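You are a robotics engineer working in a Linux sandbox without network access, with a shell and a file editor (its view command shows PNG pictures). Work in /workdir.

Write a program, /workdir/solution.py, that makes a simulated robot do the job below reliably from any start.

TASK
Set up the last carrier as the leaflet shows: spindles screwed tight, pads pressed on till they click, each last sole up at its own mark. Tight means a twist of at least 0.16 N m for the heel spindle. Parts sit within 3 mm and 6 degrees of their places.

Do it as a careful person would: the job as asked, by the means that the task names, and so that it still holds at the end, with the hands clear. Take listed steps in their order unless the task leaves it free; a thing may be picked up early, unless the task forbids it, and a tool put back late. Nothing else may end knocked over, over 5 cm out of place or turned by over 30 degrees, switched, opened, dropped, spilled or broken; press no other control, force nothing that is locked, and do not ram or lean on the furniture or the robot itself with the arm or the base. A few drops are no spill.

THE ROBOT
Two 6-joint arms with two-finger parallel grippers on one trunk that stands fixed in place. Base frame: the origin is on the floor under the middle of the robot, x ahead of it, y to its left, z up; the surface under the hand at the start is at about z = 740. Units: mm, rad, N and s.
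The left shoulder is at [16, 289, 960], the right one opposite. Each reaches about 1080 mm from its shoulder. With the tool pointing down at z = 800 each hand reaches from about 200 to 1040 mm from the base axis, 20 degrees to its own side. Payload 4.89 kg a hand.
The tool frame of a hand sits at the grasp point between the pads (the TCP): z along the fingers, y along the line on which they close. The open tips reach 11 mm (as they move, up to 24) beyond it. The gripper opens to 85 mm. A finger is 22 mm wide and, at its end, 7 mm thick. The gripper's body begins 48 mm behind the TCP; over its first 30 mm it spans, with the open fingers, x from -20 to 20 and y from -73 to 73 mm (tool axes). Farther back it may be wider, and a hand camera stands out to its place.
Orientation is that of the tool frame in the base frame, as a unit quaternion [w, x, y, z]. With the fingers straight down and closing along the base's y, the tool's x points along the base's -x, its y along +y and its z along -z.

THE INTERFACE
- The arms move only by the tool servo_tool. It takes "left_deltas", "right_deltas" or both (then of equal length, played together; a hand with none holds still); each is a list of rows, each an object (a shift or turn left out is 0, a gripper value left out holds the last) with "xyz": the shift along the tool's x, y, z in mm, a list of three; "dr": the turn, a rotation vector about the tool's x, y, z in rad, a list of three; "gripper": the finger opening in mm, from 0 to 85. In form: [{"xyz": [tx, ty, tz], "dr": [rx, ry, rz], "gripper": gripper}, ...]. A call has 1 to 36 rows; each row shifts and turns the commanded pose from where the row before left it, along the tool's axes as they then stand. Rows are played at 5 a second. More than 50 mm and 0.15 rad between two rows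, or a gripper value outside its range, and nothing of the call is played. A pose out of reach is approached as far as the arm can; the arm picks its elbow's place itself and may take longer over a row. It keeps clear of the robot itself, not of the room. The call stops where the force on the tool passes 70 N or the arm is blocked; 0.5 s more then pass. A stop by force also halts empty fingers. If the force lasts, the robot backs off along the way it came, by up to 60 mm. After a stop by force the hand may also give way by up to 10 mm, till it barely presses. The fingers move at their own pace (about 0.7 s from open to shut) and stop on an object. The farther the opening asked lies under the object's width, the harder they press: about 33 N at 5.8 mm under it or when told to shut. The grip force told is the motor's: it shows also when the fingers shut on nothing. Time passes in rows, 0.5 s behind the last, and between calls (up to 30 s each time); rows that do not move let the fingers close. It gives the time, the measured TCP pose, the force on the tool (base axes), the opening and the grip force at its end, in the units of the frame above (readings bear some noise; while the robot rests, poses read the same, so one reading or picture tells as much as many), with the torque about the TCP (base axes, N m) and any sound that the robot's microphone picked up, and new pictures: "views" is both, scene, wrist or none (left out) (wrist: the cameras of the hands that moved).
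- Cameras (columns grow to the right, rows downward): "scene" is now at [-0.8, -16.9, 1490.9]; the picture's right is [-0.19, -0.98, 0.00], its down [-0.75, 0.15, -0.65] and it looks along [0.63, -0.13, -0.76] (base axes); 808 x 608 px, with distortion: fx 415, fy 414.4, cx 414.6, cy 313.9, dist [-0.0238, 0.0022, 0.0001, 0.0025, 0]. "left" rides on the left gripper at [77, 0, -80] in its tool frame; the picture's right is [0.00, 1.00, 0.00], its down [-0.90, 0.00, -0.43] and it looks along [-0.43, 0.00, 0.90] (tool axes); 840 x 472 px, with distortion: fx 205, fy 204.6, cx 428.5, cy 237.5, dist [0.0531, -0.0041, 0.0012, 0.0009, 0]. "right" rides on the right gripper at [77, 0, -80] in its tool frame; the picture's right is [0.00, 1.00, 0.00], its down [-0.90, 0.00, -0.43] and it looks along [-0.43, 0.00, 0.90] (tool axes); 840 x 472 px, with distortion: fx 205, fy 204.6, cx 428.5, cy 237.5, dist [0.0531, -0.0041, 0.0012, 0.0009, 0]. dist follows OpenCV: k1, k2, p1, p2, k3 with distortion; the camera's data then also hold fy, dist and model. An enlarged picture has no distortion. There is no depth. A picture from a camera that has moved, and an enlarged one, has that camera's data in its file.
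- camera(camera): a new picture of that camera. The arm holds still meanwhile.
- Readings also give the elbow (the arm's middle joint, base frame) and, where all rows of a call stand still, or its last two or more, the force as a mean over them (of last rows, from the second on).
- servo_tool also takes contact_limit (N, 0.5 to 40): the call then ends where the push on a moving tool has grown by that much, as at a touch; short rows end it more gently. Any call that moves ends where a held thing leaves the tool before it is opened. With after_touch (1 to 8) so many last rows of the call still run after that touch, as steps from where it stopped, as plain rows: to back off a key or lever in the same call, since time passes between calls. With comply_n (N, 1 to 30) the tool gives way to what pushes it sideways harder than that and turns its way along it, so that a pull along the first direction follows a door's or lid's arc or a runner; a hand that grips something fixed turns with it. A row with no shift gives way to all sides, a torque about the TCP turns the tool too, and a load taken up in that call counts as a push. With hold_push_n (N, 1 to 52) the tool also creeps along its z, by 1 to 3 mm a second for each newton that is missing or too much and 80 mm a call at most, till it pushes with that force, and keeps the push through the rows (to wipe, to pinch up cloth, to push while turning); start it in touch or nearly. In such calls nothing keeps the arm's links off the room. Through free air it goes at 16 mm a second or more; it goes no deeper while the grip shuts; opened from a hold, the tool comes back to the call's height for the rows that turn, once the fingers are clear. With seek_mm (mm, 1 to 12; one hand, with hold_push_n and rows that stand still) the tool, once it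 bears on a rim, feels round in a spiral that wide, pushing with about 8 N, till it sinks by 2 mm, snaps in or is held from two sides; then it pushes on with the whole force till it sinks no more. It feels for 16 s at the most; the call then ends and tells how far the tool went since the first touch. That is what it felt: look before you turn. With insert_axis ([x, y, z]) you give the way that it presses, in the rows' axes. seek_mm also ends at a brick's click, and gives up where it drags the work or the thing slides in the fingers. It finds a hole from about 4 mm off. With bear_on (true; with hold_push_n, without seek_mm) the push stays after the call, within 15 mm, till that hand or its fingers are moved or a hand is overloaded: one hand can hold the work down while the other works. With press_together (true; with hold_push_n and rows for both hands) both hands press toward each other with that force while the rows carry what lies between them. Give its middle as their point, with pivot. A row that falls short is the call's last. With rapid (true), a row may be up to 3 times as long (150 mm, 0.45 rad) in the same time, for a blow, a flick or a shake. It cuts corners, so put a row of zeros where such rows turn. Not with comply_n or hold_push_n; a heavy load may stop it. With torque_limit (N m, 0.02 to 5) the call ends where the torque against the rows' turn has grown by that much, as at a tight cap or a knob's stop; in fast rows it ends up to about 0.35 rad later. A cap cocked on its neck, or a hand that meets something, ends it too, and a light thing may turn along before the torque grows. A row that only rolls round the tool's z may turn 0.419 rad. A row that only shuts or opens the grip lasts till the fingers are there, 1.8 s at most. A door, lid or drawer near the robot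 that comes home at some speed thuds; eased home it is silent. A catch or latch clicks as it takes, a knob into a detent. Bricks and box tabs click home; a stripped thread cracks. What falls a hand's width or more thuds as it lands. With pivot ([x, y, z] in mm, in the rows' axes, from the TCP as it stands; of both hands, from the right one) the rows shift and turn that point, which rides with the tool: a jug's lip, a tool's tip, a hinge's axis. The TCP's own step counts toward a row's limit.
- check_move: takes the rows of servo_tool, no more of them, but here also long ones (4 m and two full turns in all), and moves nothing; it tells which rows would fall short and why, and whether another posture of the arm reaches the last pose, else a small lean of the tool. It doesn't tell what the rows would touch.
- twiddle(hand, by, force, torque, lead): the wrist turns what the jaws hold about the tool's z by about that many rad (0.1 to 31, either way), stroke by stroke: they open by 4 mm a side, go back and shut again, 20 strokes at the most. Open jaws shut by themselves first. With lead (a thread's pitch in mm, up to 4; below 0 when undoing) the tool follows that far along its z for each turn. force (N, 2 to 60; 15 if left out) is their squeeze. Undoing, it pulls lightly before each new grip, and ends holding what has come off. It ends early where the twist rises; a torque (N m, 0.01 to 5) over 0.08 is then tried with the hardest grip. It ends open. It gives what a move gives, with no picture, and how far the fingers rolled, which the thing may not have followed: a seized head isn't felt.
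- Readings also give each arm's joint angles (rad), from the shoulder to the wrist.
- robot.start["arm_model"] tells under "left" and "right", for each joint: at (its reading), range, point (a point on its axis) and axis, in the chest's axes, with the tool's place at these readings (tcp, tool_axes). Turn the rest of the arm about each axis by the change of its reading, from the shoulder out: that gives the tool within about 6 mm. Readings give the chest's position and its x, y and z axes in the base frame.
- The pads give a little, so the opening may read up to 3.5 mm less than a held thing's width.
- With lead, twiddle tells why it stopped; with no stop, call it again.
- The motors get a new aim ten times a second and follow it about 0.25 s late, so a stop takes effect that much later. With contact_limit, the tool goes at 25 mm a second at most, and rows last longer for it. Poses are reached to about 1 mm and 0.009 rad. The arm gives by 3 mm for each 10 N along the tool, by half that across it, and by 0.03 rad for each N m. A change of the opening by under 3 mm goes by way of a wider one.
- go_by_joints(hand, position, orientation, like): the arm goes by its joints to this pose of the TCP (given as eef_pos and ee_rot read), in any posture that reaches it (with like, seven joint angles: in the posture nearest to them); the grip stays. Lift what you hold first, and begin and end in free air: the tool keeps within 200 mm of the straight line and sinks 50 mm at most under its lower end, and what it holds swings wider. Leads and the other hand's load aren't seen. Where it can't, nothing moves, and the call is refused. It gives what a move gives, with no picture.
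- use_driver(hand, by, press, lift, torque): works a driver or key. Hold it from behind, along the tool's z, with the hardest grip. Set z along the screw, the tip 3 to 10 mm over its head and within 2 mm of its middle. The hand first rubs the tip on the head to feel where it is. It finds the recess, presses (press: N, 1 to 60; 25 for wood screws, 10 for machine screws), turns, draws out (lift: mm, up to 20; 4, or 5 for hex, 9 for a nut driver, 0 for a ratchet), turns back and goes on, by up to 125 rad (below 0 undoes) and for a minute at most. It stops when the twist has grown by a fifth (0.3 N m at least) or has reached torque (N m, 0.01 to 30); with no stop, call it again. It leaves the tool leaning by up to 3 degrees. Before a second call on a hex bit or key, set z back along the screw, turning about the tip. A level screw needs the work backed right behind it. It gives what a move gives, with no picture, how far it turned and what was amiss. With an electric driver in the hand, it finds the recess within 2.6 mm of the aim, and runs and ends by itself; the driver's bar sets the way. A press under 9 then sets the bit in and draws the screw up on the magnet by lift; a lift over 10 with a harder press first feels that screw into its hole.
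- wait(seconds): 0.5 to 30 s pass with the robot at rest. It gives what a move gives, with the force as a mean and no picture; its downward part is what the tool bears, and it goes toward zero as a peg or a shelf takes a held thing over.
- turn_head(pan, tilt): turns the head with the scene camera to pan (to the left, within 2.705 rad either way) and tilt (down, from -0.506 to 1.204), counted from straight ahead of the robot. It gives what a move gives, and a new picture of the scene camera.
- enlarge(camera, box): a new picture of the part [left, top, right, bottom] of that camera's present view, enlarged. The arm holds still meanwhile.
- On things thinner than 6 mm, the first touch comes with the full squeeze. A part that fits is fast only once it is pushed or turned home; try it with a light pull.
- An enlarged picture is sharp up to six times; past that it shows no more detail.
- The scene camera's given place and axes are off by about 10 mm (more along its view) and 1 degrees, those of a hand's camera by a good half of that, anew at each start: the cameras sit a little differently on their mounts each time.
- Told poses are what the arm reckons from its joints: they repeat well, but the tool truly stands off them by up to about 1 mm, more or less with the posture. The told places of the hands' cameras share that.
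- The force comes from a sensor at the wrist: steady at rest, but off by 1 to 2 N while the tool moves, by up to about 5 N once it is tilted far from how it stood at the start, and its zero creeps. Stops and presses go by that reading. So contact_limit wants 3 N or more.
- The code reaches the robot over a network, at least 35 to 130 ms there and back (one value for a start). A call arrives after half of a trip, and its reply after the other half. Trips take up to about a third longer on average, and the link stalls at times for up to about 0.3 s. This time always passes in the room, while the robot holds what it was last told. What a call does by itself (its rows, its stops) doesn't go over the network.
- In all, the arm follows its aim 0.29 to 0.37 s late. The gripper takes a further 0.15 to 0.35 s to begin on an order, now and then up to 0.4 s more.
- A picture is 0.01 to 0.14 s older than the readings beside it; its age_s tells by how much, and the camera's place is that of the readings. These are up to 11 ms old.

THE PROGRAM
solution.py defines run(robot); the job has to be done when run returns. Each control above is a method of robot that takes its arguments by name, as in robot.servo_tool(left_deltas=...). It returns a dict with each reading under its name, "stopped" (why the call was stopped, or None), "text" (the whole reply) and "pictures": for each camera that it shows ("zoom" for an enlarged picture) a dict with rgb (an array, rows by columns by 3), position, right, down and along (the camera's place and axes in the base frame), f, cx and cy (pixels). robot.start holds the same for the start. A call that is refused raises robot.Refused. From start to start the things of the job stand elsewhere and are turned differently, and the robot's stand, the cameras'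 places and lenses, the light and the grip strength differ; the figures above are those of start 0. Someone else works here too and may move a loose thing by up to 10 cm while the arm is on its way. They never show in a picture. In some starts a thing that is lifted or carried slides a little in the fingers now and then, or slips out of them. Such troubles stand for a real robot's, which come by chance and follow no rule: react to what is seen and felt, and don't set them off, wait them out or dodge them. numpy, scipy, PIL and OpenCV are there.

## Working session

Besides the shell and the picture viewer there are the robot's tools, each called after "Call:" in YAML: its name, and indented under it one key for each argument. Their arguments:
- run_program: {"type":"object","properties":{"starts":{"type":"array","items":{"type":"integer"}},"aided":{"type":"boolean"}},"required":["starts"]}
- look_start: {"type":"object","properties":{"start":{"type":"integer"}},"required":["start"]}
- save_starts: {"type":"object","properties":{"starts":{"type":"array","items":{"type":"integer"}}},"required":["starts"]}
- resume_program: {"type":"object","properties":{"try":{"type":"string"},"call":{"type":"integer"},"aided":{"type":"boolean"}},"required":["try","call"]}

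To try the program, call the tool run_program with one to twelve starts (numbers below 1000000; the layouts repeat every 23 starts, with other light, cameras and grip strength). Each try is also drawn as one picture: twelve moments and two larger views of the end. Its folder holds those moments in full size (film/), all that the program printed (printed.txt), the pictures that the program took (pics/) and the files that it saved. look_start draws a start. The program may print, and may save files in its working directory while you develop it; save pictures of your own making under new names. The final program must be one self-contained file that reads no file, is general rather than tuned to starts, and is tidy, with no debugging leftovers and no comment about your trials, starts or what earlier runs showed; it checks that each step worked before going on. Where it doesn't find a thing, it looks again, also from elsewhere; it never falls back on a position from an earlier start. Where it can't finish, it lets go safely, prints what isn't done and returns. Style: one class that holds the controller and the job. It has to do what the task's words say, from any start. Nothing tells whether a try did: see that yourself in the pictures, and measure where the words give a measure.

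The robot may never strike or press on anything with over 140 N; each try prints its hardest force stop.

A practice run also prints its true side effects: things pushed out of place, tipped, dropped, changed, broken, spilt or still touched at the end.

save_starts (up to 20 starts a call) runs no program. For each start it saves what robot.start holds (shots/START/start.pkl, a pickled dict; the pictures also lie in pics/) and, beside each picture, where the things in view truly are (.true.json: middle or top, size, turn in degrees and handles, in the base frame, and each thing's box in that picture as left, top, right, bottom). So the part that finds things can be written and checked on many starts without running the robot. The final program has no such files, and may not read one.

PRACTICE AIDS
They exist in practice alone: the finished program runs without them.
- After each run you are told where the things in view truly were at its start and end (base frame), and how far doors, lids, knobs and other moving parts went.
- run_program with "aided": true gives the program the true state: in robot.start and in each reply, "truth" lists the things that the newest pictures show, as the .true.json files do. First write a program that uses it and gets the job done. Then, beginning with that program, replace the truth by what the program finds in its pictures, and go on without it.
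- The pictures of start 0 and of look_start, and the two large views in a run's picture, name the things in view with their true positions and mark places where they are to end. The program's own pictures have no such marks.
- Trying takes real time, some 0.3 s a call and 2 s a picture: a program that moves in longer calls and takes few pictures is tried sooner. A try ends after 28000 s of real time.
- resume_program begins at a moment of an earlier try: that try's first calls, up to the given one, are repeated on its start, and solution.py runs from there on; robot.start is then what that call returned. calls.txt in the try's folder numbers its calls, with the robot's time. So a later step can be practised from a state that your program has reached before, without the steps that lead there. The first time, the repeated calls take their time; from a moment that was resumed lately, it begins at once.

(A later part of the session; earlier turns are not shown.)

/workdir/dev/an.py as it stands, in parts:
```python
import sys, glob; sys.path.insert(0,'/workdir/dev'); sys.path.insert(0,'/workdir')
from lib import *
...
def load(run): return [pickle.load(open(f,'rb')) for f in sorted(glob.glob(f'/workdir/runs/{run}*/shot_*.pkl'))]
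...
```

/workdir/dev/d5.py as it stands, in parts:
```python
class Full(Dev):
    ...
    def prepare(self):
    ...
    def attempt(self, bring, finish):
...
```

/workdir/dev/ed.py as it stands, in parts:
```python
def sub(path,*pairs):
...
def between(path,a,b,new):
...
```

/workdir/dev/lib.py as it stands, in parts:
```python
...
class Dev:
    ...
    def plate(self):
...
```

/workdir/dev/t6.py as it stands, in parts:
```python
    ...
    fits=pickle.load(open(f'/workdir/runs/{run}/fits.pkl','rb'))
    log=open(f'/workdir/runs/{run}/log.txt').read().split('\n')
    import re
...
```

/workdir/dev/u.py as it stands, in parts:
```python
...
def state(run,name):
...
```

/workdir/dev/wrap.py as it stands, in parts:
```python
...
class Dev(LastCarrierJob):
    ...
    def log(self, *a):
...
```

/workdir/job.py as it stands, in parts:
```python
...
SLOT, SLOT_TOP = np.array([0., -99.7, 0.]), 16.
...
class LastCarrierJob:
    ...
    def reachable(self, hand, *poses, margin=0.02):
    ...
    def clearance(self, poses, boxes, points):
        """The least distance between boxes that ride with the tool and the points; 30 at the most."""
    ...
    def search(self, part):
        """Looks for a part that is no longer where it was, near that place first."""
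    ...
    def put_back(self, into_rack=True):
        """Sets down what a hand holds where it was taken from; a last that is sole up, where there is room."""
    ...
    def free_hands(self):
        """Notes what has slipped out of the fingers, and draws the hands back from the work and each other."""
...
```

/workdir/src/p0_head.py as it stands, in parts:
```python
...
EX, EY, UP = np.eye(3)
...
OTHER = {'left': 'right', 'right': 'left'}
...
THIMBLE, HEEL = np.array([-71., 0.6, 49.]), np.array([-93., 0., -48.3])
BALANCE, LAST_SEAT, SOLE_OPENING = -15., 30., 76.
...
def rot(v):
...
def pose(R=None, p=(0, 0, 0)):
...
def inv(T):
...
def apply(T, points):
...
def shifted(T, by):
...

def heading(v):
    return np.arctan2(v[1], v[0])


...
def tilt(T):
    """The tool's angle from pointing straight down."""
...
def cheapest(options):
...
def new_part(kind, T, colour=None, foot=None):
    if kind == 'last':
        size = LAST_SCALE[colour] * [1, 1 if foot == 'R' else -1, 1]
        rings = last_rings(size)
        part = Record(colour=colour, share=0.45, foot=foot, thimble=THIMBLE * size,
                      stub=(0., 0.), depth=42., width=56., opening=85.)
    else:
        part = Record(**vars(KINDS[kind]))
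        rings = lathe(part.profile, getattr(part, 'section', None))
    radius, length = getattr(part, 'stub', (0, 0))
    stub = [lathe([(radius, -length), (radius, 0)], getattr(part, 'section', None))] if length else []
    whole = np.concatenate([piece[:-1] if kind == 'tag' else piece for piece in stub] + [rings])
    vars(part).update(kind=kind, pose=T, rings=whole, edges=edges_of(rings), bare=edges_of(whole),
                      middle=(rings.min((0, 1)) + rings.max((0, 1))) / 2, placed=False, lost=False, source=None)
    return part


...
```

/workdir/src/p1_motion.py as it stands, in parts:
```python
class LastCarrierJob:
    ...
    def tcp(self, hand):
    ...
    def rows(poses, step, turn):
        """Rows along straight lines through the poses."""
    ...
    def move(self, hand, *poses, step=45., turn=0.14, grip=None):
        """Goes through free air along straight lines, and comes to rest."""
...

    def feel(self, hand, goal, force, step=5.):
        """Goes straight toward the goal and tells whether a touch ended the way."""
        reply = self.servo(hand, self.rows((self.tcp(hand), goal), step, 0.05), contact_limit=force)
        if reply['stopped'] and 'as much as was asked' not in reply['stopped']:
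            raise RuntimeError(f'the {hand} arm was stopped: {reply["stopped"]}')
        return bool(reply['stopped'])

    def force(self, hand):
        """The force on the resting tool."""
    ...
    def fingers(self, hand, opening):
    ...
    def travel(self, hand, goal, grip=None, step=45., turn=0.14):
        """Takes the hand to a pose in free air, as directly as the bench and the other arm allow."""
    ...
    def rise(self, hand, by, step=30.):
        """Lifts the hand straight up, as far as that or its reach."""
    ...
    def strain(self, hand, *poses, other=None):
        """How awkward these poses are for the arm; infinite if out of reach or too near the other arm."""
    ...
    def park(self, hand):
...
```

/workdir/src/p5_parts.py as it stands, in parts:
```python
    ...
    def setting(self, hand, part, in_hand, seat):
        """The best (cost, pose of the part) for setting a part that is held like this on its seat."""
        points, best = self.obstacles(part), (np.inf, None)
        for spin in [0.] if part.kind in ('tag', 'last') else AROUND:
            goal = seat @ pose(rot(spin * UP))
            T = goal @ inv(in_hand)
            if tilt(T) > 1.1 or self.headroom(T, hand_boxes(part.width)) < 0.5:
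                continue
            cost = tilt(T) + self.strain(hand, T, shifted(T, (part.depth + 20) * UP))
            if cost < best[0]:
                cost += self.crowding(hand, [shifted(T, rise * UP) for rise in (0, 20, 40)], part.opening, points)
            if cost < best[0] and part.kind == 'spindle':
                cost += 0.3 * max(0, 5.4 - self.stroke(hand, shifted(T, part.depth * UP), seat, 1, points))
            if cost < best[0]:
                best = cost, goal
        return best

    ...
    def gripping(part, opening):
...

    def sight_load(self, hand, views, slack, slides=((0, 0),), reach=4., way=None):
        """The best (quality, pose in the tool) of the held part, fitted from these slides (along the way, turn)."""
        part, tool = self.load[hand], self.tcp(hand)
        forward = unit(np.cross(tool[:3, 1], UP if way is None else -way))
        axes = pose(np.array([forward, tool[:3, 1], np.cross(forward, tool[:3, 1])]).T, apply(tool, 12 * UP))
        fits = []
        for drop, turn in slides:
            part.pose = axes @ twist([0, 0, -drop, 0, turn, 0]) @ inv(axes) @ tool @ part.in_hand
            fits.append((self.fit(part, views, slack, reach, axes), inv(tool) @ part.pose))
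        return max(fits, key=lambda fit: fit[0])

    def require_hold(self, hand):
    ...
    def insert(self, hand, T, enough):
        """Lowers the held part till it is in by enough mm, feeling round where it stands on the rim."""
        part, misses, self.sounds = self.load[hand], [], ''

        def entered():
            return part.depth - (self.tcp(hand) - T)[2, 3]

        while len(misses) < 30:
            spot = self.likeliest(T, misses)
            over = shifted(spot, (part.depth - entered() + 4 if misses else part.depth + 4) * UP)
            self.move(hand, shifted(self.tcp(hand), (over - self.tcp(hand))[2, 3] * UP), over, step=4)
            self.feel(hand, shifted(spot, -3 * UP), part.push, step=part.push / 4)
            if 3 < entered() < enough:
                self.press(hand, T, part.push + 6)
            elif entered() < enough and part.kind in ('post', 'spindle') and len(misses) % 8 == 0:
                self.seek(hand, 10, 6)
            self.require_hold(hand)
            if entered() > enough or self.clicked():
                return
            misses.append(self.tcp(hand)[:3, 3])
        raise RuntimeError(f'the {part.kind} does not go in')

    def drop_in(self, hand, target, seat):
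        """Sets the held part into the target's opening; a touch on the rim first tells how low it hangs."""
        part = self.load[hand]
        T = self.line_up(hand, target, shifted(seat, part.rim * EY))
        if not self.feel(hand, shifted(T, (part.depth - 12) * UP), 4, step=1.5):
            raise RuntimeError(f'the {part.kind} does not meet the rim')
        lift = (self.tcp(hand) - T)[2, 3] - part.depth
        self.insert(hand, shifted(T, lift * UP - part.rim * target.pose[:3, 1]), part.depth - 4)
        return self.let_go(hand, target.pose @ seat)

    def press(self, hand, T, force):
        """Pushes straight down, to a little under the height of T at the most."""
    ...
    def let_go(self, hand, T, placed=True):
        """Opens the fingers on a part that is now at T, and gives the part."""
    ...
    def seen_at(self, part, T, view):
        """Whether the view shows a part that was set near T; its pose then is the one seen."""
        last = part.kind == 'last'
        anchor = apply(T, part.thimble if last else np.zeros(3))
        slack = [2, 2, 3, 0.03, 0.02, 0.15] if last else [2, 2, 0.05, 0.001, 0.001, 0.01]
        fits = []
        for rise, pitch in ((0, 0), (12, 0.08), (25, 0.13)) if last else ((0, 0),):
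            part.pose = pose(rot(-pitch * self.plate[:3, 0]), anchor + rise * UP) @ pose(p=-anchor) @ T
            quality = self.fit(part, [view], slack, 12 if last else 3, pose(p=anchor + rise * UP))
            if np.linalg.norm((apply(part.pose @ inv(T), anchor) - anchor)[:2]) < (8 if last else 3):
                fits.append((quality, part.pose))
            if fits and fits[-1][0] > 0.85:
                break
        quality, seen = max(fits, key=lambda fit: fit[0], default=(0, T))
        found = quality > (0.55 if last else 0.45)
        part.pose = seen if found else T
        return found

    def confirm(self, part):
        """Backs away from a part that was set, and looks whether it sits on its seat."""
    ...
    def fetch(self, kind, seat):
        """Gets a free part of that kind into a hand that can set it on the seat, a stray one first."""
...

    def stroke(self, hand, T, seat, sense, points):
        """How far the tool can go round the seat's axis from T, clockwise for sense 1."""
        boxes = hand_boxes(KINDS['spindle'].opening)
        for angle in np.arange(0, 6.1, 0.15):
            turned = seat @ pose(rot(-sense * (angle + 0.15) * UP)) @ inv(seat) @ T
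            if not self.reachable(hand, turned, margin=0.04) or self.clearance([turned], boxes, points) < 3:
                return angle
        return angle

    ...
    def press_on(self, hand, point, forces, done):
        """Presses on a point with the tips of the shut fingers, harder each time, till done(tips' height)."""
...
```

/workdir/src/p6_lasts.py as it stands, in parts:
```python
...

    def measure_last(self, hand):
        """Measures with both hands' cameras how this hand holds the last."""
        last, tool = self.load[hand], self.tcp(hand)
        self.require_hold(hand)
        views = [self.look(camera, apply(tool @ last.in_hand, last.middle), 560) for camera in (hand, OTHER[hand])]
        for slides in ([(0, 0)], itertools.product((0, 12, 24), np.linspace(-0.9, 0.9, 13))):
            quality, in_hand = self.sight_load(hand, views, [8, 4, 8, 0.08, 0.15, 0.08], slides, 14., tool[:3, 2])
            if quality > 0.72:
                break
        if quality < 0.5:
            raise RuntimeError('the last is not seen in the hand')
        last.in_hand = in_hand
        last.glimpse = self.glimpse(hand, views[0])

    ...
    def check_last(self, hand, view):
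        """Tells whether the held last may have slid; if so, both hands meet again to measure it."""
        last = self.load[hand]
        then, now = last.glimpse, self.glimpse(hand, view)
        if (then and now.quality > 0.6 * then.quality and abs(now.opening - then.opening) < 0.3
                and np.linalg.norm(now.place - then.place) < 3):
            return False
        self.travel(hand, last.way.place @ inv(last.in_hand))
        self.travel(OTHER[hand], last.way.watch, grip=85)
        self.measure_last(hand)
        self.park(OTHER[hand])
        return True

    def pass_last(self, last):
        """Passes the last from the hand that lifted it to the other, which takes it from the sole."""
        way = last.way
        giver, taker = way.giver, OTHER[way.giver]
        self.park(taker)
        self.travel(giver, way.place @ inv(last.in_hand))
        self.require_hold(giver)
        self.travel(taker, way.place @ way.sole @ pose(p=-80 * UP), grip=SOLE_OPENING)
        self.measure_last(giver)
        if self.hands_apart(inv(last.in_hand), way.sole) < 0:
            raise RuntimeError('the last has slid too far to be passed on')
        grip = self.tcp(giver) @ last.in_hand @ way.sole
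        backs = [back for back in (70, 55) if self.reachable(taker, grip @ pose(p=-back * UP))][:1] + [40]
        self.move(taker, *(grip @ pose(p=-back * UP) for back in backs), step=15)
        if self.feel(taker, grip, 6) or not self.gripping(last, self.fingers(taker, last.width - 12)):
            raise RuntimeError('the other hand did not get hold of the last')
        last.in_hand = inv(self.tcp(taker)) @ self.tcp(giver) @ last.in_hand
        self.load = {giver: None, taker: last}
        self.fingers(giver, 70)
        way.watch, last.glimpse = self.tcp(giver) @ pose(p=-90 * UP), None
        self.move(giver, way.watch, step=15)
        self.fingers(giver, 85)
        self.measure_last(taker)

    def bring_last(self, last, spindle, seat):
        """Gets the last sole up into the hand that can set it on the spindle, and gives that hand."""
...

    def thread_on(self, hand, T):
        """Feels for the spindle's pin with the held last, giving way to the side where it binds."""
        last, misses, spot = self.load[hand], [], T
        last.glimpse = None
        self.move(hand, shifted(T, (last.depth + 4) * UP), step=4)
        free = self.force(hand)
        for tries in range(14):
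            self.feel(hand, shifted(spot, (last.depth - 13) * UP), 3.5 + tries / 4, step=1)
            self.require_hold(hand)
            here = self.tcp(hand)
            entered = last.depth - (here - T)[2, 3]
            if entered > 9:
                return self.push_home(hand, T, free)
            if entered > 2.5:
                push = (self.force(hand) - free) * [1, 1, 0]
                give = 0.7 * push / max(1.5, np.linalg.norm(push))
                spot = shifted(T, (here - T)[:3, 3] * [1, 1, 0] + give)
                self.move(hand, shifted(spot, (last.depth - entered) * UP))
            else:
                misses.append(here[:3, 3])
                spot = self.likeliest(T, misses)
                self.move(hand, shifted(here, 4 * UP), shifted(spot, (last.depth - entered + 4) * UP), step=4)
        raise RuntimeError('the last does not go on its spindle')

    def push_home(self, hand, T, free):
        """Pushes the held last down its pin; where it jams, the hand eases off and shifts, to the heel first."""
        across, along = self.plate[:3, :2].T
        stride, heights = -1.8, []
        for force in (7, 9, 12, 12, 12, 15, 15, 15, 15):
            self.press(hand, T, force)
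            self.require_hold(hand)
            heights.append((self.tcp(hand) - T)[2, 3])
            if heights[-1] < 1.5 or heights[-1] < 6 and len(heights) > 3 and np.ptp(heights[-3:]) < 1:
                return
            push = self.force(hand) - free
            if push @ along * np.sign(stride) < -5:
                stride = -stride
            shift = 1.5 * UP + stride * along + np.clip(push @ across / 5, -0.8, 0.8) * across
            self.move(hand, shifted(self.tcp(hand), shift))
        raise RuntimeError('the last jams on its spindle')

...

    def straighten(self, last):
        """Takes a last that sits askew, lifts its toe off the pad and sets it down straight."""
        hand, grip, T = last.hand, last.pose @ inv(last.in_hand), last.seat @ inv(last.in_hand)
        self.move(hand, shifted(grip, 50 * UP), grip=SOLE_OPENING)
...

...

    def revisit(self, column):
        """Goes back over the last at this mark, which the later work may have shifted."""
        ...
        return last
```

View /tmp/a.png

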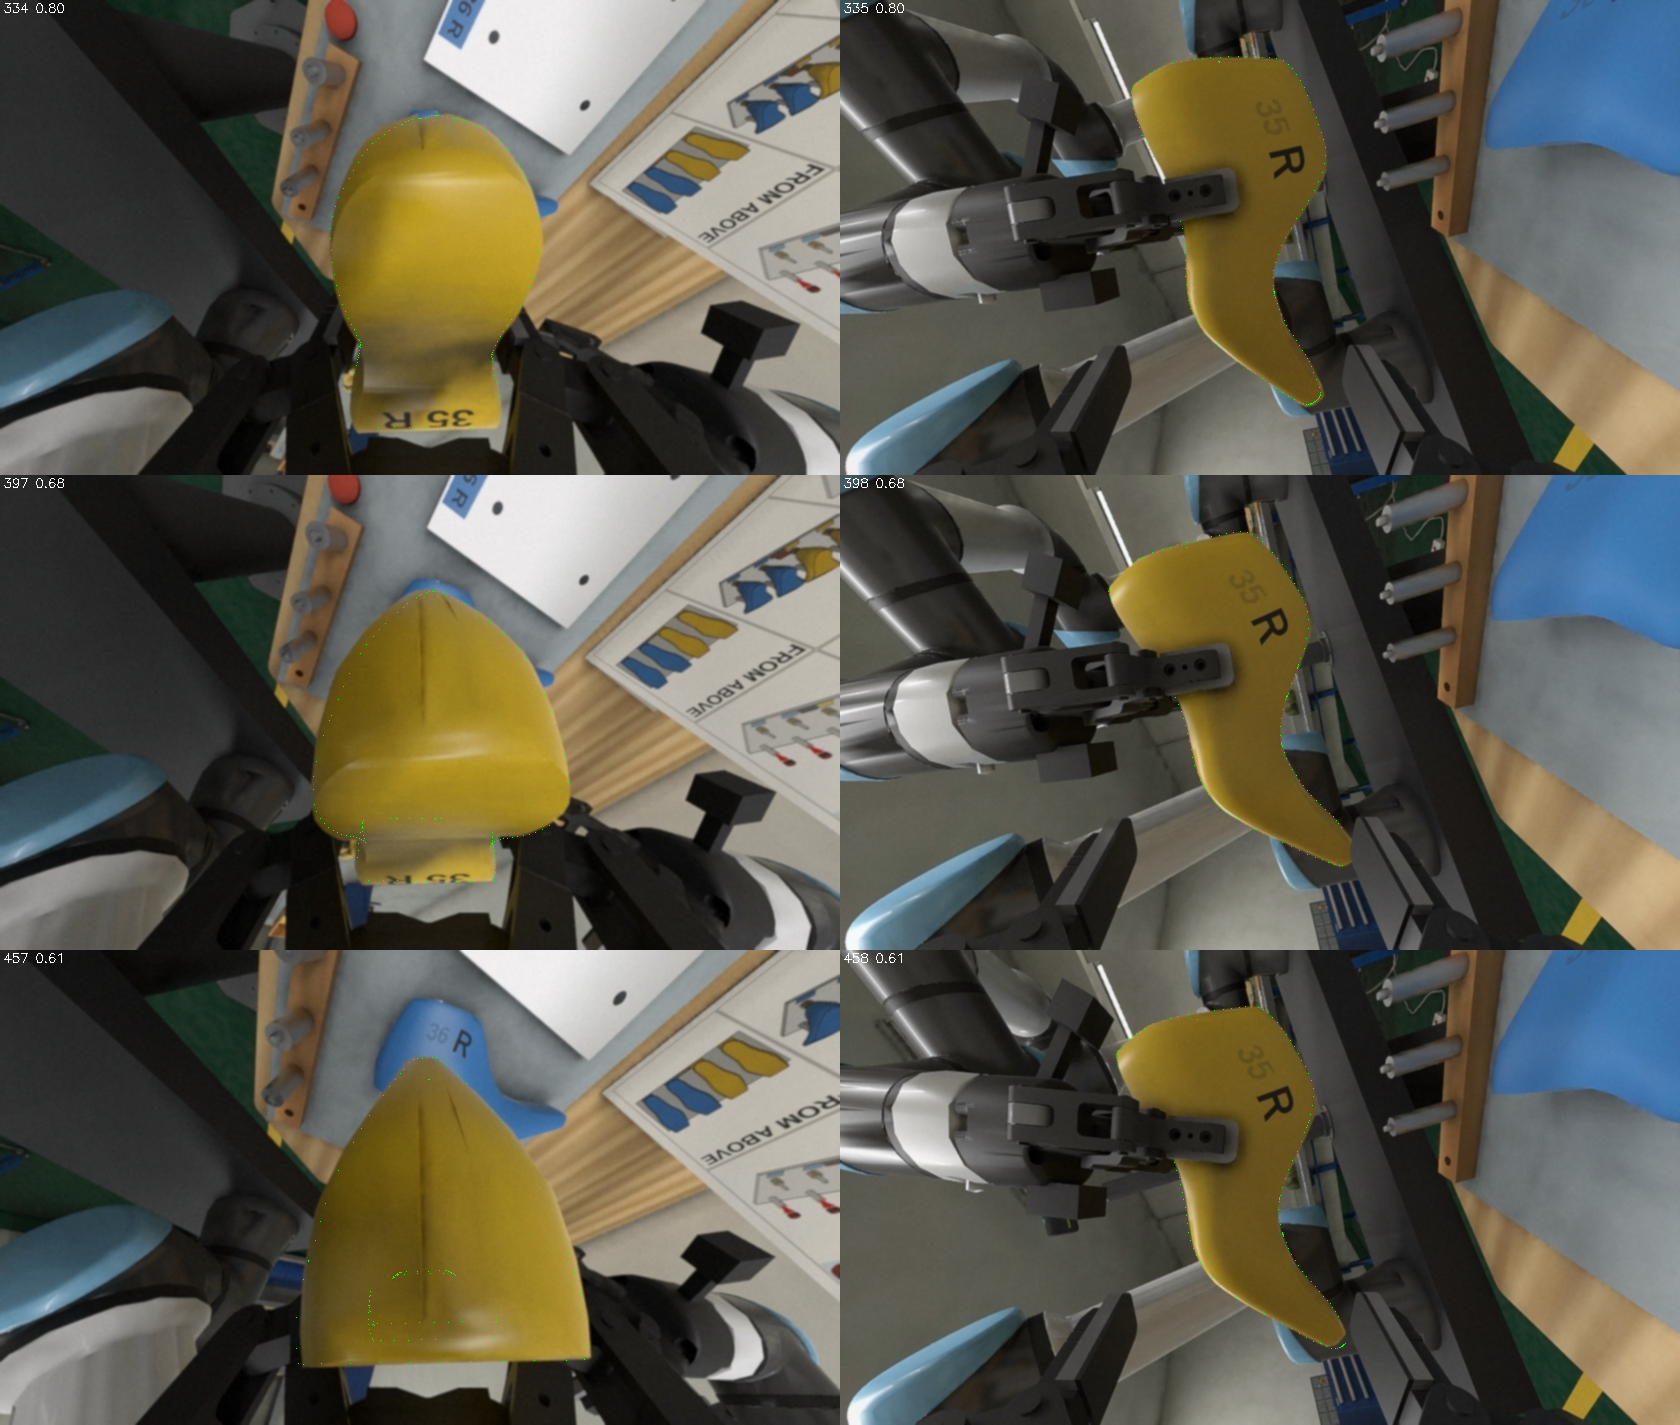

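```bash
cd /workdir && cat > dev/g4.py <<'E'
from u import *
import re
for run in sys.argv[1:]:
    L=open(f'/workdir/runs/{run}/log.txt').read().split('\n'); print('==',run); on=False; pts=[]
    for l in L:
        if re.search(r'fit \w+ tag|sight \w+ tag|fit \w+ slot',l): print(re.sub(r' +',' ',l)[:130])
        m=re.match(r'\s*[\d.]+ (\d+) (\S+) ([lr]) \d+ (\{.*?\})? ?\[(.*?)\] F \[(.*?)\].* w ([\d.]+)',l)
        if not m: continue
        who=m.group(2); p=np.array(m.group(5).split(),float); F=np.array(m.group(6).split(),float); w=float(m.group(7))
        if w<6 and ('drop_in/feel' in who or 'insert/feel' in who or 'insert/press' in who or 'seek' in who): pts.append(f'{"R" if "drop_in/feel" in who else ""}({p[0]:.1f},{p[1]:.1f},{p[2]:.1f})')
        elif pts and not ('insert' in who): print('  ',m.group(1),m.group(3),' '.join(pts)); pts=[]
        if 'take/fingers' in who and w<6: print('  take',m.group(1),m.group(3),p)
E
cd dev; python3 g4.py 022_start2 022_start5 022_start6 022_start11
```

```text
== 022_start2
 349.5 fit settle tag 0.71 [ 0.22 -183.03 1.99] moved [-0.51 -0.33 -0.01] [-0. 0. 0.02]
  take 183 l [   0.3  -182.14   36.12]
   195 l R(0.0,-178.0,48.2) (0.2,-183.4,48.2) (0.5,-182.1,35.9)
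 416.7 fit settle tag 0.75 [ 0.07 -182.77 1.98] moved [-0.15 0.26 -0.01] [ 0. -0. -0.]
  take 224 l [   0.09 -182.49   35.72]
   292 l R(-0.3,-95.7,61.7) (0.2,-99.3,61.6) (0.1,-100.5,61.6) (-1.5,-100.0,61.7) (1.3,-99.6,61.6) (-0.6,-98.3,61.8) (0.6,-98.1,61.6) (1.7,-101.0,61.5) (-1.4,-101.9,61.7) (0.2,-102.0,61.5) (-1.8,-98.6,61.6) (2.4,-98.3,61.7) (2.0,-99.5,61.8) (-0.3,-97.4,61.5) (-1.8,-100.6,61.7) (-1.0,-99.8,61.5) (-2.7,-99.2,61.7) (1.0,-96.8,61.7) (3.3,-100.3,61.7) (-1.8,-97.6,61.8) (1.4,-101.8,61.5) (-3.2,-101.4,61.7) (-0.8,-102.4,61.6) (-0.7,-96.8,61.6) (1.0,-103.3,61.4) (3.0,-102.4,61.5) (1.9,-96.5,61.6) (-3.4,-97.5,61.5) (3.9,-99.1,61.7) (-3.9,-100.2,61.6) (-2.6,-102.1,61.6)
   304 l R(0.1,-95.0,61.6) (-0.1,-100.2,61.7) (0.1,-98.5,49.7)
== 022_start5
 337.4 fit settle tag 0.76 [ 0.62 -183.2 1.99] moved [-0.69 -0.86 -0.01] [ 0. -0. 0.01]
  take 184 r [   0.56 -182.86   35.91]
   238 r R(0.1,-178.8,47.9) (1.1,-182.9,48.1) (-0.4,-183.7,47.8) (1.5,-183.6,47.9) (-0.3,-182.7,47.9) (1.2,-184.9,48.1) (-0.1,-181.5,48.0) (1.8,-181.6,47.9) (2.4,-183.4,47.7) (0.1,-184.9,48.0) (-1.6,-182.4,47.8) (-1.6,-184.6,47.8) (2.5,-184.8,48.0) (3.1,-182.3,47.9) (1.0,-181.0,47.9) (-1.7,-180.3,47.7) (0.5,-186.4,48.0) (4.2,-183.9,47.7) (-1.3,-185.8,48.0) (-2.6,-183.3,47.9) (0.1,-180.1,47.8) (2.6,-180.8,48.0) (2.2,-185.8,47.9) (0.4,-183.3,35.8)
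 479.3 fit settle tag 0.76 [ 0.48 -183.16 1.98] moved [-0.14 0.04 -0.01] [ 0. -0. 0.01]
  take 267 r [   0.77 -183.07   36.21]
   281 r R(-0.3,-95.8,62.0) (0.1,-98.8,62.0) (0.3,-100.6,62.1) (1.8,-99.8,50.1)
== 022_start6
 377.9 fit settle tag 0.75 [ 0.94 -182.61 1.99] moved [-0.05 -0.17 -0.01] [ 0. -0. 0.]
  take 194 r [   1.33 -181.84   36.49]
   204 r R(1.0,-178.7,48.5) (1.7,-181.8,36.3)
 444.5 fit settle tag 0.76 [ 1.23 -183.14 1.98] moved [ 0.29 -0.54 -0.01] [ 0. -0. 0.]
  take 233 r [   1.19 -182.54   36.19]
   301 r R(-0.6,-95.1,62.5) (0.3,-100.0,62.3) (-1.2,-99.5,62.5) (-0.2,-98.4,62.0) (-1.1,-100.5,62.3) (0.3,-101.9,62.4) (1.2,-99.0,62.6) (0.8,-100.3,62.6) (-1.4,-97.9,61.9) (-2.1,-100.3,62.5) (-1.3,-101.7,62.4) (-2.5,-99.0,62.4) (1.9,-100.3,62.7) (0.8,-97.5,62.3) (1.3,-101.6,62.4) (0.1,-97.3,62.3) (2.3,-98.8,62.4) (-2.7,-101.4,62.6) (-3.1,-97.4,62.4) (-3.4,-100.7,62.9) (-1.6,-96.0,62.5) (-0.5,-102.3,62.6) (2.0,-98.0,62.2) (2.9,-100.8,62.4) (-3.6,-99.5,62.5) (-2.1,-102.8,62.3) (0.8,-103.1,62.6) (-0.7,-99.7,62.3) (2.2,-96.5,62.4) (0.4,-95.4,62.3) (1.7,-102.8,62.6)
   369 r R(-0.3,-95.6,62.4) (-0.3,-99.7,62.4) (-0.7,-101.1,62.5) (-1.5,-98.5,62.3) (0.9,-100.5,62.4) (0.8,-98.5,62.4) (-1.8,-100.6,62.2) (-0.6,-97.4,62.0) (2.1,-99.4,62.5) (0.0,-102.2,62.6) (-1.9,-99.4,62.3) (-1.2,-98.8,62.3) (1.9,-101.4,62.2) (-1.6,-102.1,62.3) (1.1,-97.4,61.7) (-3.5,-99.6,62.2) (-2.7,-98.2,62.2) (-3.1,-101.3,62.5) (-1.9,-96.9,62.5) (2.0,-97.5,62.2) (0.1,-99.0,62.6) (1.4,-102.2,62.4) (3.6,-101.3,62.6) (0.2,-95.6,62.3) (-1.2,-103.6,62.5) (3.4,-98.7,62.3) (0.5,-100.8,62.5) (-0.2,-103.1,62.4) (2.7,-101.0,62.3) (-2.1,-102.0,62.5) (-4.0,-97.8,62.0)
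   389 r R(-0.3,-94.9,62.4) (-0.2,-99.4,62.3) (-0.5,-100.9,62.2) (-1.6,-99.7,62.4) (0.6,-100.0,62.4) (-0.9,-98.5,61.8) (1.0,-98.3,50.6)
== 022_start11
 330.0 fit settle tag 0.63 [ 1.19 -183.15 1.99] moved [-0.16 -0.79 -0.01] [-0. 0. 0.04]
  take 184 r [   1.12 -182.76   35.59]
   194 r R(1.4,-178.5,47.6) (0.8,-183.3,35.4)
 391.6 fit settle tag 0.71 [ 0.94 -182.82 1.99] moved [-0.26 0.33 -0.01] [-0. -0. 0.01]
  take 223 r [   1.05 -182.83   36.29]
   243 r R(0.4,-95.2,62.2) (-0.0,-99.2,62.3) (0.4,-100.4,62.5) (-0.9,-100.2,62.4) (0.5,-99.2,62.1) (-0.9,-99.0,62.4) (1.8,-99.5,50.3)
```

```bash
cd /workdir && cat dev/ed.py && cat > /tmp/e1.py <<'E'
import sys; sys.path.insert(0,'/workdir/dev')
from ed import *
sub('p5_parts.py',
('''        self.insert(hand, shifted(T, lift * UP - part.rim * target.pose[:3, 1]), part.depth - 4)
        return self.let_go(hand, target.pose @ seat)
''','''        T = shifted(T, lift * UP - part.rim * target.pose[:3, 1])
        if part.kind == 'tag':
            self.slot_in(hand, T)
        else:
            self.insert(hand, T, part.depth - 4)
        return self.let_go(hand, target.pose @ seat)

    def slot_in(self, hand, T):
        """Sets the held tag in corner first, slides that corner to the slot's end and stands the tag up."""
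        tag = self.load[hand]
        along, across = (T @ tag.in_hand)[:3, :2].T
        options = []
        for end in (1, -1):
            corner = apply(T @ tag.in_hand, [end * tag.section[0], 0, -tag.depth])
            tipped = shifted(turned(T, end * 0.16 * across, corner), tag.depth * UP - 3 * end * along)
            options.append((tilt(tipped) + self.strain(hand, tipped), end, tipped, apply(inv(T), corner)))
        _, end, tipped, corner = cheapest(options)
        for tries in range(25):
            spot = shifted(tipped, 0.7 * np.sqrt(tries) * np.sin(2.4 * tries) * across)
            self.move(hand, shifted(self.tcp(hand), 2.5 * UP), shifted(spot, 2.5 * UP), step=4, turn=0.05)
            self.feel(hand, shifted(spot, -3.5 * UP), tag.push, step=1)
            self.require_hold(hand)
            if (tipped - self.tcp(hand))[2, 3] > 2:
                break
        else:
            raise RuntimeError('the tag does not find its slot')
        self.feel(hand, shifted(self.tcp(hand), 7 * end * along), 3.5, step=0.7)
        self.feel(hand, turned(self.tcp(hand), -end * 0.16 * across, apply(self.tcp(hand), corner)), 6, 1, 0.02)
        self.press(hand, T, 8)
        if (self.tcp(hand) - T)[2, 3] > 3:
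            self.press(hand, T, 12)
        if (self.tcp(hand) - T)[2, 3] > 3:
            raise RuntimeError('the tag does not go in')
'''),
('''            elif entered() < enough and part.kind in ('post', 'spindle') and len(misses) % 8 == 0:''',
 '''            elif entered() < enough and part.kind != 'pad' and len(misses) % 8 == 0:'''),
('''            part.pose = pose(rot(-pitch * self.plate[:3, 0]), anchor + rise * UP) @ pose(p=-anchor) @ T
''','''            part.pose = shifted(turned(T, -pitch * self.plate[:3, 0], anchor), rise * UP)
'''))
sub('p0_head.py',
('''def heading(v):''','''def turned(T, by, about):
    """The pose turned by a rotation vector about a point."""
    return pose(rot(by), about) @ pose(p=-np.asarray(about)) @ T


def heading(v):'''),
('''                      stub=(0., 0.), depth=42., width=56., opening=85.)''','''                      stub=(0., 0.), depth=42., width=56., opening=85., misses=0)'''))
sub('p1_motion.py',
('''    def feel(self, hand, goal, force, step=5.):''','''    def feel(self, hand, goal, force, step=5., turn=0.05):'''),
('''self.rows((self.tcp(hand), goal), step, 0.05), contact_limit=force)''','''self.rows((self.tcp(hand), goal), step, turn), contact_limit=force)'''))
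sub('p6_lasts.py',
('''    def measure_last(self, hand):
        """Measures with both hands' cameras how this hand holds the last."""''',
'''    def measure_last(self, hand, slack=(8, 4, 8, 0.08, 0.15, 0.08)):
        """Measures with both hands' cameras how this hand holds the last."""'''),
('''views, [8, 4, 8, 0.08, 0.15, 0.08], slides''','''views, slack, slides'''),
('''        self.measure_last(hand)
        self.park(OTHER[hand])''','''        self.measure_last(hand, (8, 0.1, 8, 0.001, 0.15, 0.001))
        self.park(OTHER[hand])'''),
('''        self.measure_last(taker)
''','''        self.measure_last(taker)
        self.rise(taker, 20)
'''))
between('p6_lasts.py','    def thread_on(self','    def push_home(self','''    def thread_on(self, hand, T):
        """Feels for the spindle's pin with the held last, giving way to the side where it binds.

        A push on the rim tips the last in the fingers and so draws its thimble toward the heel;
        the search therefore begins a little toward the toe.
        """
        last = self.load[hand]
        spot = shifted(T, self.plate[:3, :2] @ [(0, 1.8, -1.8)[last.misses % 3], 2])
        last.glimpse = None
        self.move(hand, shifted(spot, (last.depth + 4) * UP), step=4)
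        free = self.force(hand)
        for tries in range(6):
            self.feel(hand, shifted(spot, (last.depth - 13) * UP), 3.5 + tries / 4, step=1)
            self.require_hold(hand)
            here = self.tcp(hand)
            if (here - T)[2, 3] < last.depth - 10:
                return self.push_home(hand, T, free)
            push = (self.force(hand) - free) * [1, 1, 0]
            spot = shifted(T, (here - T)[:3, 3] * [1, 1, 0] + 0.7 * push / max(1.5, np.linalg.norm(push)))
            self.move(hand, shifted(spot, (here - T)[2, 3] * UP))
        last.misses += 1
        raise RuntimeError('the last does not go on its spindle')

''')
between('p6_lasts.py','    def straighten(self','    def revisit(self','''    def straighten(self, last, trim):
        """Takes a last that sits askew, lifts its toe off the pad and sets it down straight but for the trim."""
        hand, grip = last.hand, last.pose @ last.way.sole
        T = turned(last.seat, trim * UP, apply(last.seat, last.thimble)) @ last.way.sole
        self.travel(hand, shifted(grip, 60 * UP), SOLE_OPENING)
        self.feel(hand, grip, 6)
        free = self.force(hand)
        if not self.gripping(last, self.fingers(hand, last.width - 12)):
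            raise RuntimeError('the fingers missed the last')
        self.load[hand], last.placed, last.in_hand = last, False, inv(last.way.sole)
        height = max(0, (self.tcp(hand) - T)[2, 3]) + 8
        self.feel(hand, shifted(self.tcp(hand), 8 * UP), 20, step=2)
        self.move(hand, shifted(T, height * UP), step=1.5, turn=0.02)
        self.push_home(hand, T, free)
        self.let_go(hand, last.seat)

    def seat_last(self, last):
        """Presses a last home on its spindle, and sets it straight where it sits askew."""
        trim = None
        for allowed in (1.5, 1.5, 1.8, 2.1, 2.4):
            if not last.home:
                last.home = self.press_on(last.hand, apply(last.seat, HEEL), (12, 20, 32), lambda height: height < 2)
            self.confirm(last)
            aside = apply(inv(last.seat) @ last.pose, last.middle)[1] - last.middle[1]
            last.home = last.home and (apply(last.pose, last.thimble) - apply(last.seat, last.thimble))[2] < 2.5
            if last.home and abs(aside) < allowed:
                return
            trim = 0. if trim is None else trim + np.clip(aside / 85, -0.03, 0.03)
            self.straighten(last, trim)
        raise RuntimeError('the last does not sit right on its spindle')

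''')
E
python3 /tmp/e1.py && grep -n "turned" src/*.py | head -20
```

```text
def sub(path,*pairs):
    path='/workdir/src/'+path if '/' not in path else path
    s=open(path).read()
    for a,b in pairs:
        assert s.count(a)==1,(path,a,s.count(a)); s=s.replace(a,b)
    open(path,'w').write(s)
def between(path,a,b,new):
    path='/workdir/src/'+path if '/' not in path else path
    s=open(path).read(); i=s.index(a); k=s.index(b,i) if b else len(s); open(path,'w').write(s[:i]+new+s[k:])
src/p0_head.py:138:def turned(T, by, about):
src/p0_head.py:139:    """The pose turned by a rotation vector about a point."""
src/p0_head.py:205:    """Rings of points on a turned part, or on a block with these half sizes."""
src/p5_parts.py:60:        """A way to lay a fallen or overturned part on its side so that it can be brought to its seat."""
src/p5_parts.py:274:            tipped = shifted(turned(T, end * 0.16 * across, corner), tag.depth * UP - 3 * end * along)
src/p5_parts.py:287:        self.feel(hand, turned(self.tcp(hand), -end * 0.16 * across, apply(self.tcp(hand), corner)), 6, 1, 0.02)
src/p5_parts.py:322:            part.pose = shifted(turned(T, -pitch * self.plate[:3, 0], anchor), rise * UP)
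src/p5_parts.py:365:            turned = seat @ pose(rot(-sense * (angle + 0.15) * UP)) @ inv(seat) @ T
src/p5_parts.py:366:            if not self.reachable(hand, turned, margin=0.04) or self.clearance([turned], boxes, points) < 3:
src/p6_lasts.py:274:        T = turned(last.seat, trim * UP, apply(last.seat, last.thimble)) @ last.way.sole
```

```bash
cd /workdir && cat > /tmp/e2.py <<'E'
import sys; sys.path.insert(0,'/workdir/dev')
from ed import *
sub('p5_parts.py',
('''            turned = seat @ pose(rot(-sense * (angle + 0.15) * UP)) @ inv(seat) @ T
            if not self.reachable(hand, turned, margin=0.04) or self.clearance([turned], boxes, points) < 3:''',
'''            ahead = turned(T, -(angle + 0.15) * UP, seat[:3, 3])
            if not self.reachable(hand, ahead, margin=0.04) or self.clearance([ahead], boxes, points) < 3:'''),
('''    def stroke(self, hand, T, seat, sense, points):
        """How far the tool can go round the seat's axis from T, clockwise for sense 1."""''',
'''    def stroke(self, hand, T, seat, points):
        """How far the tool can go clockwise round the seat's axis from T."""'''),
('''        self.feel(hand, turned(self.tcp(hand), -end * 0.16 * across, apply(self.tcp(hand), corner)), 6, 1, 0.02)
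        self.press(hand, T, 8)
        if (self.tcp(hand) - T)[2, 3] > 3:
            self.press(hand, T, 12)
        if (self.tcp(hand) - T)[2, 3] > 3:
            raise RuntimeError('the tag does not go in')
''','''        here = shifted(self.tcp(hand), 0.3 * end * along)
        edge = apply(here, corner) + (tipped - here)[2, 3] * UP
        self.feel(hand, turned(here, -end * 0.16 * across, edge), 6, step=1, turn=0.02)
        for force in (6, 10):
            self.press(hand, T, force)
            if (self.tcp(hand) - T)[2, 3] < 2.5:
                return
        raise RuntimeError('the tag does not go in')
'''))
s=open('/workdir/src/p5_parts.py').read(); import re
print(re.findall(r'self\.stroke\(.*',s))
s=s.replace('seat, 1, points)','seat, points)'); open('/workdir/src/p5_parts.py','w').write(s)
E
python3 /tmp/e2.py; grep -n "stroke(" src/*.py
cat > dev/d7.py <<'E'
class Exp(Full):
    def save(self, name): self.log('SAVED', name, 'at call', Dev.count)
    def work(self):
        try:
            self.prepare(); tag = next(p for p in self.parts if p.kind == 'tag')
            for k in range(3):
                hand, _ = self.fetch('tag', self.plate @ pose(p=SLOT + SLOT_TOP * UP))
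                try: self.put_back()
                except RuntimeError as e: print('put back', e); self.free_hands()
                self.attempt(self.set_tag, self.check_tag); self.log('EXP done', tag.pose[:3, 3]); tag.placed = False
        except Exception: print(traceback.format_exc()[-900:])
def run(robot):
    j = Exp(robot); t = time.time(); j.work(); print('clock', round(j.state['clock']), 'wall', round(time.time() - t))
E
./build.sh dev/d5.py dev/d7.py
```

```text
['self.stroke(hand, shifted(T, part.depth * UP), seat, 1, points))', 'self.stroke(hand, self.tcp(hand), seat, 1, points)', 'self.stroke(hand, T, seat, 1, points), T))', 'self.stroke(hand, start, seat, 1, points)']
src/p5_parts.py:41:                cost += 0.3 * max(0, 5.4 - self.stroke(hand, shifted(T, part.depth * UP), seat, points))
src/p5_parts.py:363:    def stroke(self, hand, T, seat, points):
src/p5_parts.py:394:            angle = self.stroke(hand, self.tcp(hand), seat, points)
src/p5_parts.py:414:                options.append((abs(lean) - self.stroke(hand, T, seat, points), T))
src/p5_parts.py:418:        angle = self.stroke(hand, start, seat, points)
2140 solution.py
```

Call:
run_program:
  starts: [2,6,7]
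  aided: true

```text
start 2: the program ran to its end; ended at 347 s after 217 calls; force stops 0; side effects: none; picture: runs/023_start2/film.png
truly, at the start (base frame, mm): carrier plate middle [690.0, -68.0, 763.0], turned -135.0 degrees; toe post middle [378.0, -123.0, 799.0], turned -135.0 degrees; left-foot yellow last middle [892.0, 127.0, 779.0], turned -53.0 degrees; toe post middle [335.0, -166.0, 799.0], turned -135.0 degrees; right-foot yellow last middle [403.0, -362.0, 779.0], turned -37.0 degrees; toe post middle [293.0, -208.0, 799.0], turned -135.0 degrees; left-foot blue last middle [984.0, 218.0, 779.0], turned -53.0 degrees; toe post middle [250.0, -250.0, 799.0], turned -135.0 degrees; right-foot blue last middle [496.0, -269.0, 779.0], turned -37.0 degrees; lot tag middle [561.0, 61.0, 774.0], turned -135.0 degrees; heel spindle middle [873.0, 372.0, 800.0], turned -135.0 degrees; toe pad middle [660.0, 206.0, 757.0], turned 66.0 degrees; heel spindle middle [830.0, 329.0, 800.0], turned -135.0 degrees; toe pad middle [681.0, 148.0, 757.0], turned 176.0 degrees; heel spindle middle [788.0, 287.0, 800.0], turned -135.0 degrees; toe pad middle [536.0, 4.0, 757.0], turned 124.0 degrees
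truly, at the end (base frame, mm): carrier plate middle [690.0, -68.0, 763.0], turned -135.0 degrees; toe post middle [378.0, -123.0, 799.0], turned -135.0 degrees; left-foot yellow last middle [892.0, 127.0, 779.0], turned -53.0 degrees; toe post middle [335.0, -166.0, 799.0], turned -135.0 degrees; right-foot yellow last middle [403.0, -362.0, 779.0], turned -37.0 degrees; toe post middle [293.0, -208.0, 799.0], turned -135.0 degrees; left-foot blue last middle [984.0, 218.0, 779.0], turned -53.0 degrees; toe post middle [250.0, -250.0, 799.0], turned -135.0 degrees; right-foot blue last middle [496.0, -269.0, 779.0], turned -37.0 degrees; lot tag middle [620.0, 1.0, 788.0], turned -135.0 degrees; heel spindle middle [873.0, 372.0, 800.0], turned -135.0 degrees; toe pad middle [660.0, 206.0, 757.0], turned 66.0 degrees; heel spindle middle [830.0, 329.0, 800.0], turned -135.0 degrees; toe pad middle [681.0, 148.0, 757.0], turned 176.0 degrees; heel spindle middle [788.0, 287.0, 800.0], turned -135.0 degrees; toe pad middle [536.0, 4.0, 757.0], turned 124.0 degrees
clock 347 wall 324

start 6: the program ran to its end; ended at 454 s after 264 calls; force stops 0; side effects: none; picture: runs/023_start6/film.png
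truly, at the start (base frame, mm): carrier plate middle [761.0, -68.0, 763.0], turned -135.0 degrees; toe post middle [448.0, -123.0, 799.0], turned -135.0 degrees; left-foot yellow last middle [963.0, 127.0, 779.0], turned -53.0 degrees; toe post middle [406.0, -166.0, 799.0], turned -135.0 degrees; right-foot yellow last middle [474.0, -362.0, 779.0], turned -37.0 degrees; toe post middle [363.0, -208.0, 799.0], turned -135.0 degrees; left-foot blue last middle [1054.0, 218.0, 779.0], turned -53.0 degrees; toe post middle [321.0, -250.0, 799.0], turned -135.0 degrees; right-foot blue last middle [566.0, -269.0, 779.0], turned -37.0 degrees; lot tag middle [632.0, 61.0, 774.0], turned -135.0 degrees; heel spindle middle [943.0, 372.0, 800.0], turned -135.0 degrees; toe pad middle [726.0, 193.0, 757.0], turned -138.0 degrees; heel spindle middle [901.0, 329.0, 800.0], turned -135.0 degrees; toe pad middle [694.0, 155.0, 757.0], turned 127.0 degrees; heel spindle middle [858.0, 287.0, 800.0], turned -135.0 degrees; toe pad middle [525.0, -11.0, 757.0], turned 170.0 degrees
truly, at the end (base frame, mm): carrier plate middle [761.0, -68.0, 763.0], turned -135.0 degrees; toe post middle [448.0, -123.0, 799.0], turned -135.0 degrees; left-foot yellow last middle [963.0, 127.0, 779.0], turned -53.0 degrees; toe post middle [406.0, -166.0, 799.0], turned -135.0 degrees; right-foot yellow last middle [474.0, -362.0, 779.0], turned -37.0 degrees; toe post middle [363.0, -208.0, 799.0], turned -135.0 degrees; left-foot blue last middle [1054.0, 218.0, 779.0], turned -53.0 degrees; toe post middle [321.0, -250.0, 799.0], turned -135.0 degrees; right-foot blue last middle [566.0, -269.0, 779.0], turned -37.0 degrees; lot tag middle [691.0, 1.0, 788.0], turned -135.0 degrees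; heel spindle middle [943.0, 372.0, 800.0], turned -135.0 degrees; toe pad middle [726.0, 193.0, 757.0], turned -138.0 degrees; heel spindle middle [901.0, 329.0, 800.0], turned -135.0 degrees; toe pad middle [694.0, 155.0, 757.0], turned 127.0 degrees; heel spindle middle [858.0, 287.0, 800.0], turned -135.0 degrees; toe pad middle [525.0, -11.0, 757.0], turned 170.0 degrees
clock 454 wall 438

start 7: the program ran to its end; ended at 351 s after 217 calls; force stops 0; side effects: none; picture: runs/023_start7/film.png
truly, at the start (base frame, mm): carrier plate middle [486.0, 490.0, 763.0], turned -90.0 degrees; toe post middle [304.0, 230.0, 799.0], turned -90.0 degrees; left-foot yellow last middle [491.0, 770.0, 779.0], turned -8.0 degrees; toe post middle [304.0, 170.0, 799.0], turned -90.0 degrees; right-foot yellow last middle [491.0, 80.0, 779.0], turned 8.0 degrees; toe post middle [304.0, 110.0, 799.0], turned -90.0 degrees; left-foot blue last middle [491.0, 900.0, 779.0], turned -8.0 degrees; toe post middle [304.0, 50.0, 799.0], turned -90.0 degrees; right-foot blue last middle [491.0, 210.0, 779.0], turned 8.0 degrees; lot tag middle [304.0, 490.0, 774.0], turned -90.0 degrees; heel spindle middle [304.0, 930.0, 800.0], turned -90.0 degrees; toe pad middle [290.0, 649.0, 757.0], turned -64.0 degrees; heel spindle middle [304.0, 870.0, 800.0], turned -90.0 degrees; toe pad middle [285.0, 597.0, 757.0], turned 175.0 degrees; heel spindle middle [304.0, 810.0, 800.0], turned -90.0 degrees; toe pad middle [289.0, 353.0, 757.0], turned -36.0 degrees
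truly, at the end (base frame, mm): carrier plate middle [486.0, 490.0, 763.0], turned -90.0 degrees; toe post middle [304.0, 230.0, 799.0], turned -90.0 degrees; left-foot yellow last middle [491.0, 770.0, 779.0], turned -8.0 degrees; toe post middle [304.0, 170.0, 799.0], turned -90.0 degrees; right-foot yellow last middle [491.0, 80.0, 779.0], turned 8.0 degrees; toe post middle [304.0, 110.0, 799.0], turned -90.0 degrees; left-foot blue last middle [491.0, 900.0, 779.0], turned -8.0 degrees; toe post middle [304.0, 50.0, 799.0], turned -90.0 degrees; right-foot blue last middle [491.0, 210.0, 779.0], turned 8.0 degrees; lot tag middle [387.0, 491.0, 788.0], turned -90.0 degrees; heel spindle middle [304.0, 930.0, 800.0], turned -90.0 degrees; toe pad middle [290.0, 649.0, 757.0], turned -64.0 degrees; heel spindle middle [304.0, 870.0, 800.0], turned -90.0 degrees; toe pad middle [285.0, 597.0, 757.0], turned 175.0 degrees; heel spindle middle [304.0, 810.0, 800.0], turned -90.0 degrees; toe pad middle [289.0, 353.0, 757.0], turned -36.0 degrees
clock 351 wall 331
```

```bash
cd /workdir && cat > dev/g5.py <<'E'
from u import *
import re
for run in sys.argv[1:]:
    L=open(f'/workdir/runs/{run}/log.txt').read().split('\n'); print('==',run); pts=[]
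    for l in L:
        m=re.match(r'\s*[\d.]+ (\d+) (\S+) ([lr]) \d+ (\{.*?\})? ?\[(.*?)\] F \[(.*?)\].* w ([\d.]+)',l)
        if 'EXP' in l or 'TROUBLE' in l: print(l[:80])
        if not m: continue
        who=m.group(2); p=np.array(m.group(5).split(),float); F=np.array(m.group(6).split(),float); w=float(m.group(7))
        if 'drop_in/feel' in who and w<6 or 'slot_in' in who and 'move' not in who: pts.append(f'{"R" if "drop_in/feel" in who else "P" if "press" in who else ""}({p[0]:.1f},{p[1]:.1f},{p[2]:.1f}){"T" if "stopped" in l else ""}'+(f'F{F.round().astype(int)}' if np.abs(F).max()>3.5 else ''))
        elif pts and 'slot_in' not in who: print('  ',m.group(1),m.group(3),len(pts)-4,' '.join(pts[-5:])); pts=[]
E
cd dev; python3 g5.py 023_start2 023_start6 023_start7
```

```text
== 023_start2
   83 r 1 R(0.1,-179.3,47.6)T (4.3,-183.3,46.3) (8.0,-182.7,46.3)T (0.9,-183.3,43.7) P(0.9,-183.2,35.5)T
   107 r 1 R(-0.3,-94.7,62.6)T (4.2,-99.0,60.8) (7.5,-99.0,60.9)T (0.8,-98.5,58.5) P(0.6,-98.9,50.5)T
  201.8 EXP done [  0.  -99.7  16. ]
   138 r 3 (3.0,-98.4,64.0)T (3.8,-99.3,60.5) (6.4,-99.3,60.9)T (-0.5,-99.1,58.2) P(-0.6,-99.3,49.3)T
   162 r 1 R(0.1,-95.3,61.4)T (-4.8,-99.1,61.0) (-8.2,-99.3,60.7)T (-1.1,-99.4,58.4) P(-1.1,-99.5,49.4)T
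  278.1 EXP done [  0.  -99.7  16. ]
   189 r 1 R(-0.6,-94.6,65.6)T (-5.6,-98.6,64.7) (-7.9,-98.8,64.7)T (-0.9,-98.9,62.1) P(-0.6,-99.2,53.6)T
   213 r 1 R(0.1,-94.9,61.2)T (4.7,-99.5,60.1) (8.4,-99.6,59.5)T (1.8,-99.8,57.3) P(1.7,-99.6,49.2)T
  347.2 EXP done [  0.  -99.7  16. ]
== 023_start6
   86 r 4 (5.1,-184.2,50.3)T (5.5,-182.1,46.8) (8.6,-182.3,46.1)T (1.8,-182.5,44.2) P(1.6,-182.4,37.7)T
   122 r 7 (3.9,-100.5,64.2)T (5.2,-98.0,61.4) (8.1,-98.4,61.2)T (1.3,-98.2,58.5) P(1.1,-97.9,49.5)T
  236.0 EXP done [  0.  -99.7  16. ]
   151 r 2 (-2.9,-98.8,64.6)T (-2.9,-97.5,61.2) (-7.3,-97.7,60.8)T (-0.5,-97.9,57.8) P(-0.2,-98.0,50.2)T
   181 r 4 (4.8,-100.4,64.1)T (3.7,-98.4,61.0) (8.0,-98.2,60.9)T (0.9,-98.5,58.6) P(1.0,-98.2,49.7)T
  326.8 EXP done [  0.  -99.7  16. ]
   214 r 4 (4.6,-100.2,64.5)T (4.6,-98.3,60.6) (7.5,-98.3,60.6)T (0.5,-98.5,58.3) P(0.5,-98.2,50.1)T
   260 r 12 (4.8,-101.6,64.0) (4.9,-97.3,61.7) (8.4,-97.5,61.7)T (1.0,-97.5,59.6) P(1.3,-97.5,49.8)T
  454.0 EXP done [  0.  -99.7  16. ]
== 023_start7
   81 l 1 R(-5.8,-177.9,46.4)T (-9.7,-182.7,45.0) (-13.1,-182.3,44.9)T (-6.5,-182.3,43.0) P(-6.2,-182.6,34.2)T
   107 l 2 (-1.1,-100.0,63.1)T (-2.2,-98.9,60.5) (2.4,-99.0,59.8)T (-4.5,-99.0,56.5) P(-4.8,-99.0,47.8)T
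  196.5 EXP done [  0.  -99.7  16. ]
   134 l 1 R(1.5,-94.2,61.6)T (-3.5,-99.0,60.8) (-6.7,-99.0,60.6)T (0.3,-99.0,58.5) P(0.2,-99.2,49.4)T
   160 l 2 (-4.5,-99.6,65.0)T (-3.8,-99.0,61.9) (-6.5,-98.5,61.9)T (0.6,-98.8,58.8) P(0.7,-98.5,50.5)T
  274.2 EXP done [  0.  -99.7  16. ]
   187 l 1 R(0.3,-94.4,62.4)T (-4.5,-98.6,61.1) (-6.3,-98.4,61.1)T (0.8,-98.7,58.4) P(0.7,-98.5,50.4)T
   213 l 2 (-5.2,-99.8,64.5)T (-5.0,-99.2,61.1) (-6.7,-98.9,61.4)T (0.2,-99.2,58.6) P(0.7,-99.1,50.0)T
  351.3 EXP done [  0.  -99.7  16. ]
```

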